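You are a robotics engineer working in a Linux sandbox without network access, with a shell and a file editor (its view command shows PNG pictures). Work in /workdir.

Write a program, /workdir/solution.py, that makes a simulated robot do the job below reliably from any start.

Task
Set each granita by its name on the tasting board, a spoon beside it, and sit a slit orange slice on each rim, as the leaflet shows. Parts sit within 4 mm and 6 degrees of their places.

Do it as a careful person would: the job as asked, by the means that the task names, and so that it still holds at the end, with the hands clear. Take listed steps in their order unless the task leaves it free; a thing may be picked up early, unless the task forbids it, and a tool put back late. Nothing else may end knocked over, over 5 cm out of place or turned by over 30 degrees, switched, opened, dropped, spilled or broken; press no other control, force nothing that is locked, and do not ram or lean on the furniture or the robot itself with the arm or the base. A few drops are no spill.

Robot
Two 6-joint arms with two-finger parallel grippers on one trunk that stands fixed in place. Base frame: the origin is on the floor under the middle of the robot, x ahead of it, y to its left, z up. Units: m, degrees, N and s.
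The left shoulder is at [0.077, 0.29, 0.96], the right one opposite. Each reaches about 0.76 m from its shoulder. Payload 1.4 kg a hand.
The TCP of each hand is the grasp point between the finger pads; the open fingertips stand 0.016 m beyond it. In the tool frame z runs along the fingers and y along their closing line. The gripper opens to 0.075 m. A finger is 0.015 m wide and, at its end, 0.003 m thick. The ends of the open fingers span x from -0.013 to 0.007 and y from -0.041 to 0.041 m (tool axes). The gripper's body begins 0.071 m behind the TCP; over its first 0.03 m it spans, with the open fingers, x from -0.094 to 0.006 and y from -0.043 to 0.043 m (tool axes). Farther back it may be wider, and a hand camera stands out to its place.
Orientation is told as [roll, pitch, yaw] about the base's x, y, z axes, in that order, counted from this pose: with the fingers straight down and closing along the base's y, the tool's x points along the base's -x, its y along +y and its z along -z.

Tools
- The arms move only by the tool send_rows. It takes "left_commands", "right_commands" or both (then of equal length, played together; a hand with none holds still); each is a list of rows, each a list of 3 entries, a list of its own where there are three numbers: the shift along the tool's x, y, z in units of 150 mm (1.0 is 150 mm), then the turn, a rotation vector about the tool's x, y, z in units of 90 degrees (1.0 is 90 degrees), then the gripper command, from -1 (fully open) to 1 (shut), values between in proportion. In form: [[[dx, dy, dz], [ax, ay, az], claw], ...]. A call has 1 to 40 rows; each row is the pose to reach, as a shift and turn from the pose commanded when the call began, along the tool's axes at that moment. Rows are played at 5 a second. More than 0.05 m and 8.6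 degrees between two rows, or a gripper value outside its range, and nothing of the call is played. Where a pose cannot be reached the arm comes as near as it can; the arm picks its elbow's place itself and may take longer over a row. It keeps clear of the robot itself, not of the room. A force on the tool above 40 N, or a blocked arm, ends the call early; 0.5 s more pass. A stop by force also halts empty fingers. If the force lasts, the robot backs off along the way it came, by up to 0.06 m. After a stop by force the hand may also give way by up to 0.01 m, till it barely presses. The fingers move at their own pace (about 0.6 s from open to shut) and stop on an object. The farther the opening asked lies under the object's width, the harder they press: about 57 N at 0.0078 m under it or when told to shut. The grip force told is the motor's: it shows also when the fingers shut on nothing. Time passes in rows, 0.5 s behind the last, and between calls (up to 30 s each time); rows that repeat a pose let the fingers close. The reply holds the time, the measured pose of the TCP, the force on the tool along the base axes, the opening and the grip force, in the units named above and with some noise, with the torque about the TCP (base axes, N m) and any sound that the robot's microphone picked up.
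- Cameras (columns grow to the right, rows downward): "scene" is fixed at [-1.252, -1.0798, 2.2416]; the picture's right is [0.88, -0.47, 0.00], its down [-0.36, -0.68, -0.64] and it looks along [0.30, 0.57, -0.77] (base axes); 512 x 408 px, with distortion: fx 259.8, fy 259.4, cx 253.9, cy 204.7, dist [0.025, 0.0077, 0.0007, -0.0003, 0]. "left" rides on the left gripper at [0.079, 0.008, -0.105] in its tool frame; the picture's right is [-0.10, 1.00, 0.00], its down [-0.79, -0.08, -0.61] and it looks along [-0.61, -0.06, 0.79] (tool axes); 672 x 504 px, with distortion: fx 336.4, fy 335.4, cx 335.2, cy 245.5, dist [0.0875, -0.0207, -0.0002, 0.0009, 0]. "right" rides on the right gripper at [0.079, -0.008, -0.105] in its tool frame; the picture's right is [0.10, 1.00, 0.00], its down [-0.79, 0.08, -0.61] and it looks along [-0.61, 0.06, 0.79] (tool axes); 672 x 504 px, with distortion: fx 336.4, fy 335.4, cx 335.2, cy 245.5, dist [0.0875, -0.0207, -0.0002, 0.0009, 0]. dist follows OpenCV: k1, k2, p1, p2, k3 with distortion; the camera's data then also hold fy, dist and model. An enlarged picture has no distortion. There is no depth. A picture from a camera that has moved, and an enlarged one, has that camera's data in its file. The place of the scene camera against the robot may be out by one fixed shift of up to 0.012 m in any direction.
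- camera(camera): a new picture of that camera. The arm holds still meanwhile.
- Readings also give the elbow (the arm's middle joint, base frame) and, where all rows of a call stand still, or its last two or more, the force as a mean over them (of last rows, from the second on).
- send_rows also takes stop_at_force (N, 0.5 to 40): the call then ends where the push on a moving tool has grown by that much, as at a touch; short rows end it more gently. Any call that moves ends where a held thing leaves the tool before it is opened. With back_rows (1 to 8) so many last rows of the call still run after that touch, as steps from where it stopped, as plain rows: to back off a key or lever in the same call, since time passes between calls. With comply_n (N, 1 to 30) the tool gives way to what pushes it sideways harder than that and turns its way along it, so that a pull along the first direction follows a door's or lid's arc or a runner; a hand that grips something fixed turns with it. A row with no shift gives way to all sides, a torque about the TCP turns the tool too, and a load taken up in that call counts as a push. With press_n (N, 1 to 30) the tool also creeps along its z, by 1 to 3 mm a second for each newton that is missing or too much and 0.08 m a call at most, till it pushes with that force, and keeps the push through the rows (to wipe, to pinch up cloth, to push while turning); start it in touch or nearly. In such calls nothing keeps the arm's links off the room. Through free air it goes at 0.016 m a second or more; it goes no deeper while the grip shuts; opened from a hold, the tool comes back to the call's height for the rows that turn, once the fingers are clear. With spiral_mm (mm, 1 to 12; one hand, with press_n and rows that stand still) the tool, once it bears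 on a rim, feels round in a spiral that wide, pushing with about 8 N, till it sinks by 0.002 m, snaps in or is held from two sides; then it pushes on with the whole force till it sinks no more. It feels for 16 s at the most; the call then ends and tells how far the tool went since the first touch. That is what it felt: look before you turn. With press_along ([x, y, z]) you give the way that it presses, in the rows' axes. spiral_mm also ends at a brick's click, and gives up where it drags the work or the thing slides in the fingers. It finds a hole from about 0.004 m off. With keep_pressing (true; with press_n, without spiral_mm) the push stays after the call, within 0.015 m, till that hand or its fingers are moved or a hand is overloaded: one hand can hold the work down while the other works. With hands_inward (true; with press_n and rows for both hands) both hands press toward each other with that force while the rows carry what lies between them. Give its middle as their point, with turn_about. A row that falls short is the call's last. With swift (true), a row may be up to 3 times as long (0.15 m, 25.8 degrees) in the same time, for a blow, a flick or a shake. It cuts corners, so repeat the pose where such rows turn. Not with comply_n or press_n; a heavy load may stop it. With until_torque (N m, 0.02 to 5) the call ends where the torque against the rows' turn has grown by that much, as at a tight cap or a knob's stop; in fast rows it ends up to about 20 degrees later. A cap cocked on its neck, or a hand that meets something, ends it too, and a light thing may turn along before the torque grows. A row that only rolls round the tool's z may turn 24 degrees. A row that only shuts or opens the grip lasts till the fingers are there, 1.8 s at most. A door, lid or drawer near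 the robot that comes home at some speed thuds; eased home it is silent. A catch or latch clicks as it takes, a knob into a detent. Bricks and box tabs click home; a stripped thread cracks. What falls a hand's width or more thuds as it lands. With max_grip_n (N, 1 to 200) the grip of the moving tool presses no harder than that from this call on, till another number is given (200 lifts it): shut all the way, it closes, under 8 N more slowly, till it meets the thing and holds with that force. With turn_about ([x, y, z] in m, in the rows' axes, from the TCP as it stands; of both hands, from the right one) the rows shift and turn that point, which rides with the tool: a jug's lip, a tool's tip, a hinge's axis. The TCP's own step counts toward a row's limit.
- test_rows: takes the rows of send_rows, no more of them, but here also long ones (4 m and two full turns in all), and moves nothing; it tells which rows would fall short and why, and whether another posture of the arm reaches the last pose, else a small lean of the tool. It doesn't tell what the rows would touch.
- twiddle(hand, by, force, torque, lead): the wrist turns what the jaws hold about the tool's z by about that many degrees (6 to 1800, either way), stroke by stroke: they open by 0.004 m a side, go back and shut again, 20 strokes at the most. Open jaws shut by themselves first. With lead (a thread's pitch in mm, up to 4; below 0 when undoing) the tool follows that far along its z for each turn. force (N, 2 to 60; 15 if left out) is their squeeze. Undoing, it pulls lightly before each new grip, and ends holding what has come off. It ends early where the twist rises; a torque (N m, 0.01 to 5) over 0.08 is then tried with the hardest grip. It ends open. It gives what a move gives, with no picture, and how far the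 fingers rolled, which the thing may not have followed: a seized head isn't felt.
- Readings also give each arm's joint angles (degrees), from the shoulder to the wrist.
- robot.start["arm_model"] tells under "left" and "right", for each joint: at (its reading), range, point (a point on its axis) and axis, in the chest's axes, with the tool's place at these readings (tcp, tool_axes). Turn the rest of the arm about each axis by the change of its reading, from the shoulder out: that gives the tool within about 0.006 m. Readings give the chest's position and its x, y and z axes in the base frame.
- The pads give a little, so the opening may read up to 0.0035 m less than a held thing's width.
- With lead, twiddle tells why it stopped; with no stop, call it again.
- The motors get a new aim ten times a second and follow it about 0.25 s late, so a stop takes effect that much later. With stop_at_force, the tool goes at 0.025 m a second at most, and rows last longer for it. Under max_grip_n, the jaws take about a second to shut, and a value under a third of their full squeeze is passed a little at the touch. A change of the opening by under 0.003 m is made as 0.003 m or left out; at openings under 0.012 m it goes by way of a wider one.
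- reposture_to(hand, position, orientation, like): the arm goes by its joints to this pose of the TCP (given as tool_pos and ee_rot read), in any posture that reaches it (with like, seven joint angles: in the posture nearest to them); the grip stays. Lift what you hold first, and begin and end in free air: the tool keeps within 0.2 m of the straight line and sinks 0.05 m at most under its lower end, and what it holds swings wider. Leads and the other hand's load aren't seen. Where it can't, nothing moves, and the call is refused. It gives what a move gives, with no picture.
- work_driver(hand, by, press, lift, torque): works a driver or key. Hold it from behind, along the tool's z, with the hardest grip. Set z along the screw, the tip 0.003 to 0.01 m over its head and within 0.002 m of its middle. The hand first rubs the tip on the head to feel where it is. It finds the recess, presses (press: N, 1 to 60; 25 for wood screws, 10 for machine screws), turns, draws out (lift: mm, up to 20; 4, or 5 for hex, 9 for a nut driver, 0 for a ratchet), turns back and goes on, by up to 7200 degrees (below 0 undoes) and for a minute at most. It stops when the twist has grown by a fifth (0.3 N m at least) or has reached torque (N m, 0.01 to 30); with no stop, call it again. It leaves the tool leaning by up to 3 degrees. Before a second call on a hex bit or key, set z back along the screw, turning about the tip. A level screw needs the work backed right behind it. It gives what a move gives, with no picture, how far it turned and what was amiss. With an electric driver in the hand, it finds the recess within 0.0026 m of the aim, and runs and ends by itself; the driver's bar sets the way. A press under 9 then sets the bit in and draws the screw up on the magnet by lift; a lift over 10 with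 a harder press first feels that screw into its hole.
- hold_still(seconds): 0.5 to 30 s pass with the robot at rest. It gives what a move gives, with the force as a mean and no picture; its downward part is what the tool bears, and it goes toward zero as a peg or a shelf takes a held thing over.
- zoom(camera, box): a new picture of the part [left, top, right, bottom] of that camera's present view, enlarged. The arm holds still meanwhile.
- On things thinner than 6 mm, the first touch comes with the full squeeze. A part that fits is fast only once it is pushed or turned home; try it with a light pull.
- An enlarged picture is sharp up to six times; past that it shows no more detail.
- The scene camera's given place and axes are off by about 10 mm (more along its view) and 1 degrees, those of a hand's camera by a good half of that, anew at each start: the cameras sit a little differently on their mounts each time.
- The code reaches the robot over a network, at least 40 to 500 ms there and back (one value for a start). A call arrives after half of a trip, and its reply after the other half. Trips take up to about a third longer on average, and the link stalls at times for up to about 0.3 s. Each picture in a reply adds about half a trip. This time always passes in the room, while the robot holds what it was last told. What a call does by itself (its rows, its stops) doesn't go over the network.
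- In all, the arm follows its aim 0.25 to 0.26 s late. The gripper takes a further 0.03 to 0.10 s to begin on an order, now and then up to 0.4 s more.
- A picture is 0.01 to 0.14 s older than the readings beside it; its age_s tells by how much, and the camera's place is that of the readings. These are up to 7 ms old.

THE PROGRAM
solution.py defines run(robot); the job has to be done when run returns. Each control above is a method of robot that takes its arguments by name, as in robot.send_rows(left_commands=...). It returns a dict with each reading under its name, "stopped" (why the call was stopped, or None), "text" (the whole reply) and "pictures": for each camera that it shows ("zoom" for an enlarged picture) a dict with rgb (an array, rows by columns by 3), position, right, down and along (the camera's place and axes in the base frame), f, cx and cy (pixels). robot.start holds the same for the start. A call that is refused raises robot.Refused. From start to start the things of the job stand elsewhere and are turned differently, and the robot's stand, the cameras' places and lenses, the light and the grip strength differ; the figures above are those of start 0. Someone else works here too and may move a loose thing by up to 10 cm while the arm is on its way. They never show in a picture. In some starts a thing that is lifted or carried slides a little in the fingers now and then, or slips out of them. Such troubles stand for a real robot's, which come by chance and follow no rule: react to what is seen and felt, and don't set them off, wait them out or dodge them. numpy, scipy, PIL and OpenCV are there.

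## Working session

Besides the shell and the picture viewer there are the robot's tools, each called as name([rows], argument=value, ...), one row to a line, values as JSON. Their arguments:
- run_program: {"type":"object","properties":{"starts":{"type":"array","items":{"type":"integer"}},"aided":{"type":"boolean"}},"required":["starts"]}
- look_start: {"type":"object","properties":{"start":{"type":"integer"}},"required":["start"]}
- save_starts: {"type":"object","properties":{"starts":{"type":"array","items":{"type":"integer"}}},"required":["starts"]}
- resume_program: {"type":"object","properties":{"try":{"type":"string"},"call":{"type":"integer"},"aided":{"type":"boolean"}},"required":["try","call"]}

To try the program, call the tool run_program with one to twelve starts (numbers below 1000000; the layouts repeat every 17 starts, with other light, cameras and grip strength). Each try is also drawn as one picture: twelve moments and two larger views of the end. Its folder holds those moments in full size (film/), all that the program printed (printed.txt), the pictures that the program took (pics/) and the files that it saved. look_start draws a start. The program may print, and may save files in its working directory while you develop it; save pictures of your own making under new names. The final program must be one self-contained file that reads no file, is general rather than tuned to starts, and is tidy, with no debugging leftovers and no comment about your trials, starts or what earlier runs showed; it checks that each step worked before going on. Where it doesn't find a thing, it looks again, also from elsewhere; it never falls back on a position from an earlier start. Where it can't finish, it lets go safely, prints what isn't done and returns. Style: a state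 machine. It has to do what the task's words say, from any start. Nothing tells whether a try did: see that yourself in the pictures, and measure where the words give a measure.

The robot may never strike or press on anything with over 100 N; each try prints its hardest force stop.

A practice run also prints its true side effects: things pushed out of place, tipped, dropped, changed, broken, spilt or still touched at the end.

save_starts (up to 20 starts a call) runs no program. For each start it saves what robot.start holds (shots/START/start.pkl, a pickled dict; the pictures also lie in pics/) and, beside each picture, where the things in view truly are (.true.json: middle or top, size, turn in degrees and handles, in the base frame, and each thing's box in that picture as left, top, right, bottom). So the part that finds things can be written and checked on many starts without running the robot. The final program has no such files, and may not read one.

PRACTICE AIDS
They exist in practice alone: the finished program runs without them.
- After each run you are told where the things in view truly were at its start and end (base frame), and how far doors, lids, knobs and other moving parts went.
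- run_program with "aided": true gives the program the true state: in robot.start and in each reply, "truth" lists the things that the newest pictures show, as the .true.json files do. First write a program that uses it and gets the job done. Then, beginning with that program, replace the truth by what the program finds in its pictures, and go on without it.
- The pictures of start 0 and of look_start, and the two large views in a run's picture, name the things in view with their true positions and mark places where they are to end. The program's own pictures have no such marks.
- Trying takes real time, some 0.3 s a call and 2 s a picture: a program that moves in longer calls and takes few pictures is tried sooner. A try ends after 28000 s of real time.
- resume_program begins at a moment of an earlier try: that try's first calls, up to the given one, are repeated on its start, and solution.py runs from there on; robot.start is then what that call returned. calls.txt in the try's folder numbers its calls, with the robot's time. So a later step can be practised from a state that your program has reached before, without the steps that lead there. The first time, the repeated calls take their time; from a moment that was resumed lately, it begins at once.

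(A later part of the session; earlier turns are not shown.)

```bash
cd /workdir && cat lg.sh; ./lg.sh 022_start78 564 764 all | cut -c1-190
```

```text
#!/bin/sh
# lg.sh RUN from to [all] : log lines between two call numbers
awk -v a=$2 -v b=$3 '/^\[[0-9]+\]/{n=substr($1,2)+0} n>=a&&n<=b' runs/$1/log.txt | if [ -z "$4" ]; then grep -v "~\|find"; else grep -v find; fi | sed 's/  */ /g; s/\[ /[/g; s/ \]/]/g; s/\. / /g; s/\.\]/]/g' | cut -c1-150
[564] pick glass the coffee glass right
 ~ reach_for [-3.4 -2.1 -9.6] > [0.6 -0.3 -0.3] [0.4 -0 0.4] 5
 reach_for glass [163] m0.51 s0.73 [2.3 -0.6 3.7 -0.1 0.1 -0] [34.4 20.5 52.5] yaw96.0 tilt0.1 | true [35 17 49] y48 t0
 ~ reach_for [-1.6 -1.4 -3.5] > [2.5 0.7 2.4] [0 -0.7 0] 2
 ~ reach_for [0.2 -0.4 -1.1] > [-1.5 -0.3 -0.9] [-0.3 0.1 -0] 5
 grip w3.6 f28.7
[584] lift glass
!!! Setback('the right arm was stopped in row 10 (right hand): the arm was blocked; the commanded pose is now the measured one')
[585] recover glass
[585] lift glass
 look_in_hand glass [164] m0.57 s0.74 [-0.4 0.4 0.1 0.6 -1.7 0] [35.5 14.7 69.2] yaw96.0 tilt1.1 | true [37 15 69] y48 t0
 look_in_hand glass [164] m0.57 s0.75 [-0.3 0.3 0.1 0.6 -1.6 0] [35.5 14.8 69.2] yaw96.0 tilt1.0 | true [37 15 69] y48 t0
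[586] transfer glass
[588] put glass
 ~ sight [2.9 -0.5 1.9] > [0.9 -0.2 0.3] [-0.2 -0.5 -0.3] 1
 look_in_hand glass [165] m0.55 s0.74 [0.8 -0.3 -0.9 -0.5 0.1 -0] [149.2 19.5 65.3] yaw95.8 tilt0.9 | true [150 18 63] y48 t1
 look_in_hand glass [165] m0.55 s0.74 [0.8 -0.3 -0.9 -0.5 0.1 -0] [149.2 19.6 65.3] yaw95.8 tilt0.8 | true [150 18 63] y48 t1
 sight board [165] m0.85 s0.12 [-0.4 1.5 2 0.2 -0.1 0] 
 ~ seat [2.1 -0.2 1.5] > [0.8 -0.2 -0.8] [0.4 -0.1 -0.1] 2
 ~ seat [0.3 -0.4 2.7] > [1.3 -0 0] [-0 -0.8 -0.1] 3
 ~ seat [1.7 0.9 0.3] > [0.2 0.9 -0.9] [-0.1 -0 0.4] 1
 ~ let_go [-1.9 0.6 0.1] > [-1.9 0.6 0.1] [-0 0.1 0.1] 0
[604] check glass
 close_ups board [166] m0.89 s0.32 [1.4 1.6 2.1 0.4 -0.1 -0] 
 close_ups board [168] m0.84 s0.33 [0.9 1.4 1.1 0.4 -0.2 -0.1] 
 inspect glass [167, 169] m0.67 s0.99 [0.1 0.8 -0.3 -0 -0.1 -0] [149.2 17.9 48.7] yaw96.0 tilt0.1 | true [150 17 49] y48 t0
 ==> the coffee glass DONE
[612] choose glass
 inspect glass [170, 171] m0.66 s0.96 [-2.1 0.2 0.5 0.7 0.3 0] [454.7 -191.2 35.7] yaw91.5 tilt0.4 | true [451 -190 35] y140 t0
[616] pick glass the mint glass right
 ~ reach_for [-0.7 2.1 -2.4] > [-0.6 0.7 -1.6] [-0 0.1 0.2] 1
 reach_for glass [172] m0.71 s0.63 [1.2 0.1 -0.4 -0.2 -0.1 -0] [454.9 -190.1 35.3] yaw67.5 tilt0.4 | true [451 -190 35] y140 t0
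 ~ reach_for [0.5 -0.1 0.1] > [0.5 -0.1 0.1] [0.1 -0.2 -0.1] 0
 ~ reach_for [0.7 -2.5 -0.1] > [0.4 0 -0.4] [0.4 -0.1 0.3] 1
 grip w3.4 f29.5
[626] lift glass
 ~ lift [-0.8 3.1 -0.2] > [-1.3 0.8 -0.2] [0 0 -0.2] 1
 look_in_hand glass [173] m0.67 s0.75 [2.5 0.1 -0.2 0.3 -1.6 0] [454.4 -191.2 61.8] yaw67.6 tilt1.5 | true [452 -190 61] y137 t1
 look_in_hand glass [173] m0.67 s0.75 [2.6 0.1 -0.3 0.3 -1.7 0] [454.4 -191.1 61.8] yaw67.6 tilt1.6 | true [452 -190 61] y137 t1
[629] transfer glass
[630] put glass
!!! Setback('the right arm was stopped in row 4 (right hand): the arm was blocked; the commanded pose is now the measured one')
[632] recover glass
[632] lift glass
 ~ lift [0.1 0.3 7.7] > [2.5 1.7 -0.3] [0.2 -0.5 0.1] 1
 look_in_hand glass [174] m0.55 s0.75 [0.3 -0.3 -0 -0.2 -0.3 0] [32.7 18.7 85] yaw96.2 tilt0.5 | true [36 14 82] y166 t1
 look_in_hand glass [174] m0.56 s0.74 [0.2 -0.3 0.1 -0.2 -0.4 0] [32.7 18.6 85.1] yaw96.2 tilt0.6 | true [36 14 82] y166 t1
[635] transfer glass
[637] put glass
 ~ sight [-0.7 0.9 -2.6] > [-0.7 0.9 -2.6] [0.1 0.4 0.1] 0
 look_in_hand glass [175] m0.55 s0.74 [0.2 0.1 -0.4 -0.2 0.1 0] [32.8 18.1 63] yaw96.2 tilt0.5 | true [35 13 57] y166 t2
 look_in_hand glass [175] m0.55 s0.74 [0.2 0.1 -0.4 -0.2 0.1 0] [32.8 18.1 63] yaw96.2 tilt0.5 | true [35 13 57] y166 t2
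 sight board [175] m0.79 s0.13 [-1.5 6.7 5.4 0.4 0.2 -0] 
 ~ sight [0.2 1.1 5.8] > [-2.1 -1.5 -1.9] [-0.3 0.1 -0.2] 2
 look_in_hand glass [176] m0.52 s0.74 [-0.2 -0.3 0 -0.1 0.1 0] [35.4 16.3 64.3] yaw95.8 tilt0.4 | true [35 17 64] y166 t1
 look_in_hand glass [176] m0.52 s0.74 [-0.2 -0.3 0 -0.1 0.1 0] [35.4 16.3 64.3] yaw95.8 tilt0.4 | true [35 17 64] y166 t1
 sight board [176] m0.78 s0.11 [0.6 0.4 -0.3 0 -0.1 -0] 
 ~ seat [-2.7 -3 -6.6] > [0.4 0.1 -1.4] [0.7 -0.5 -0.4] 3
 ~ seat [-1.1 0.5 5.7] > [-0.9 0.2 -3.5] [-0.3 -0.7 0.4] 5
!!! Setback('the right arm was stopped in row 4 (right hand): the arm was blocked; the commanded pose is now the measured one')
[656] recover glass
[656] lift glass
 ~ lift [1.1 0.3 -1.1] > [1.1 0.3 -1.1] [-0 -0 0.1] 0
 look_in_hand glass [177] m0.51 s0.75 [0.2 0.4 0.4 0.5 -0.2 0] [34.9 9.7 76] yaw95.3 tilt5.6 | true [35 15 77] y165 t5
 look_in_hand glass [177] m0.52 s0.74 [0.4 0.5 0.3 0.5 -0.3 0] [34.8 9.9 75.9] yaw95.3 tilt5.6 | true [35 15 77] y165 t5
[658] transfer glass
[660] put glass
 ~ sight [-0.8 -0.3 -1.7] > [-0.8 -0.3 -1.7] [-0 0.4 -0.2] 0
 look_in_hand glass [178] m0.53 s0.74 [0.5 0.4 -0.2 -0.1 -0 0] [34 18.2 64.1] yaw95.8 tilt0.4 | true [36 12 58] y165 t2
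 look_in_hand glass [178] m0.52 s0.74 [0.6 0.4 -0.2 -0.1 -0 0] [33.9 18.4 64] yaw95.8 tilt0.4 | true [36 12 58] y165 t2
 sight board [178] m0.79 s0.13 [-1.2 6.9 5.3 0.4 0.2 -0.1] 
 ~ sight [-2.3 0.8 -1.9] > [-2.3 0.8 -1.9] [-0.3 0.3 0.1] 0
 look_in_hand glass [179] m0.49 s0.74 [-0.4 -0.2 -0.1 -0.1 0.3 0] [32.9 16.2 64.8] yaw96.2 tilt0.6 | true [35 17 67] y166 t1
 look_in_hand glass [179] m0.49 s0.74 [-0.5 -0.2 -0 -0 0.3 0] [32.9 16.2 64.8] yaw96.2 tilt0.6 | true [35 17 67] y166 t1
 sight board [179] m0.80 s0.11 [-0 -1.3 -1.3 -0.1 -0.1 -0] 
 ~ seat [-1.5 -1.5 -5] > [-0.8 0.2 -0.6] [0.3 0 -0.1] 2
 ~ seat [2.6 0.1 5] > [-0.1 0.6 -2] [0.1 -0.1 -0.1] 5
 ~ seat [-1.3 -1.5 -0.8] > [-1.4 -1.1 -0.8] [-0.2 -0.2 0.1] 3
 ~ let_go [1.3 2.4 7.2] > [1.6 0.5 3] [0.3 -0.4 -0.2] 2
[683] check glass
 close_ups board [180] m0.85 s0.30 [-0.3 3.2 3.7 0.5 0.1 -0.1] 
 close_ups board [182] m0.80 s0.21 [-0.6 2.2 2.9 0.4 0.1 -0.1] 
 inspect glass [181, 183] m0.67 s1.00 [1.5 -0.1 0.2 -0.1 0.2 -0] [33.8 19.7 49.2] yaw96.0 tilt0.3 | true [34 19 49] y165 t0
 ==> the mint glass not done
[691] choose glass
 close_ups board [184] m0.89 s0.19 [0.3 0.1 0.4 0 0.1 -0] 
 close_ups board [186] m0.89 s0.21 [0.1 -0.5 1.2 0.1 -0.1 -0.4] 
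 inspect glass [185, 187] m0.61 s1.00 [0.6 -0.7 -0.5 0 -0 -0] [34.4 20.3 48.7] yaw96.0 tilt0.2 | true [34 19 49] y165 t0
[701] pick glass the passion fruit glass left
 ~ reach_for [0.3 -0.7 -0.6] > [0.3 -0.7 -0.6] [0 0.3 -0] 0
 reach_for glass [188] m0.55 s0.50 [0.8 0 0.7 0.2 0.1 -0] [35.1 20.9 49.4] yaw48.0 tilt0.1 | true [34 19 49] y165 t0
 ~ reach_for [0 -0.1 3.9] > [0 -0.1 3.9] [-0.3 -0.2 0.1] 0
 ~ reach_for [2.5 -0.4 6.7] > [-1.9 0.2 -0.9] [0.5 0.8 -0.1] 3
 grip w4.2 f29.4
[712] lift glass
 ~ lift [-5.2 3.1 -19.4] > [-0.4 0.7 2.6] [0.2 0.8 0.1] 3
 look_in_hand glass [189] m0.49 s0.69 [1.8 0.1 -0.3 0.1 -2.4 0] [33.4 20.5 77.2] yaw48.0 tilt1.8 | true [33 16 77] y168 t0
 look_in_hand glass [189] m0.47 s0.68 [-0.4 -0.1 0.5 0.6 -2.4 0] [32.4 18.5 77.9] yaw47.9 tilt1.7 | true [33 16 77] y168 t0
[717] transfer glass
[718] put glass
 ~ sight [0.5 1.9 -0.8] > [0.5 1.9 -0.8] [-0 -0 0.1] 0
 look_in_hand glass [190] m0.48 s0.67 [-0.8 0.4 0.9 0.8 -0.1 -0] [-200.2 17.7 66.6] yaw80.2 tilt0.8 | true [-200 17 65] y-160 t1
 look_in_hand glass [190] m0.48 s0.67 [-0.8 0.4 0.9 0.8 -0.1 -0] [-200.2 17.7 66.6] yaw80.2 tilt0.9 | true [-200 17 65] y-160 t1
 sight board [190] m0.87 s0.18 [-0.3 1.8 1.1 0.3 -0 -0.1] 
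 ~ seat [1.7 -0.8 1.7] > [1 0 1.1] [0.1 0 -0] 4
 ~ seat [4.1 -2 6.9] > [5.7 -1.8 5.6] [-0.5 -2.5 -0.4] 5
 ~ seat [7.8 -2.7 6.5] > [6.6 -2.3 5.5] [-0.6 -1.5 -0.3] 3
 MOVED passion fruit granita [-2 4 -1]
 ~ let_go [-4.1 0.9 -8.5] > [0.3 1 3.5] [0 -0.6 0.2] 2
[741] check glass
 close_ups board [191] m0.86 s0.08 [0.3 0.1 -0.1 -0 0.1 -0.1] 
 close_ups board [193] m0.80 s0.45 [0.3 0.2 0.1 0.3 0 -0.1] 
 inspect glass [192, 194] m0.60 s0.93 [2.5 -3.2 2.1 -4.1 -2.2 -0] [-198.5 18.6 50.9] yaw80.1 tilt4.6 | true [-199 18 52] y-161 t5
 ==> the passion fruit glass not done
[749] choose glass
 close_ups board [195] m0.82 s0.09 [-0.1 0.9 0.8 0.1 0.1 -0.1] 
 close_ups board [197] m0.80 s0.46 [0.2 0.3 0.4 0.3 0 -0.1] 
 inspect glass [196, 198] m0.63 s0.95 [0.5 -0 0.7 -0.2 -0 -0] [-198.6 19.1 51.6] yaw80.1 tilt4.8 | true [-199 18 52] y-161 t5
 inspect glass [199, 200] m0.66 s1.00 [-0.2 -0.5 -0.2 0 0.1 0] [324.5 42.5 35.5] yaw91.5 tilt0.3 | true [322 40 35] y83 t0
[764] pick glass the mint glass right
 ~ reach_for [-1.9 -0.7 -4.8] > [-1.9 -0.7 -4.8] [0.1 0.6 -0.2] 0
 reach_for glass [201] m0.60 s0.77 [0.9 0.2 1.6 -0.2 -0.5 -0] [324.2 43 37] yaw83.5 tilt0.5 | true [322 40 35] y83 t0
 ~ reach_for [0.4 -2 0.1] > [0.4 0.6 -1] [0.3 -0.1 0.3] 2
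 ~ reach_for [-0.7 -0.5 -0.3] > [-0.7 -0.5 -0.3] [-0 -0.2 -0.1] 0
 grip w3.2 f28.9
```

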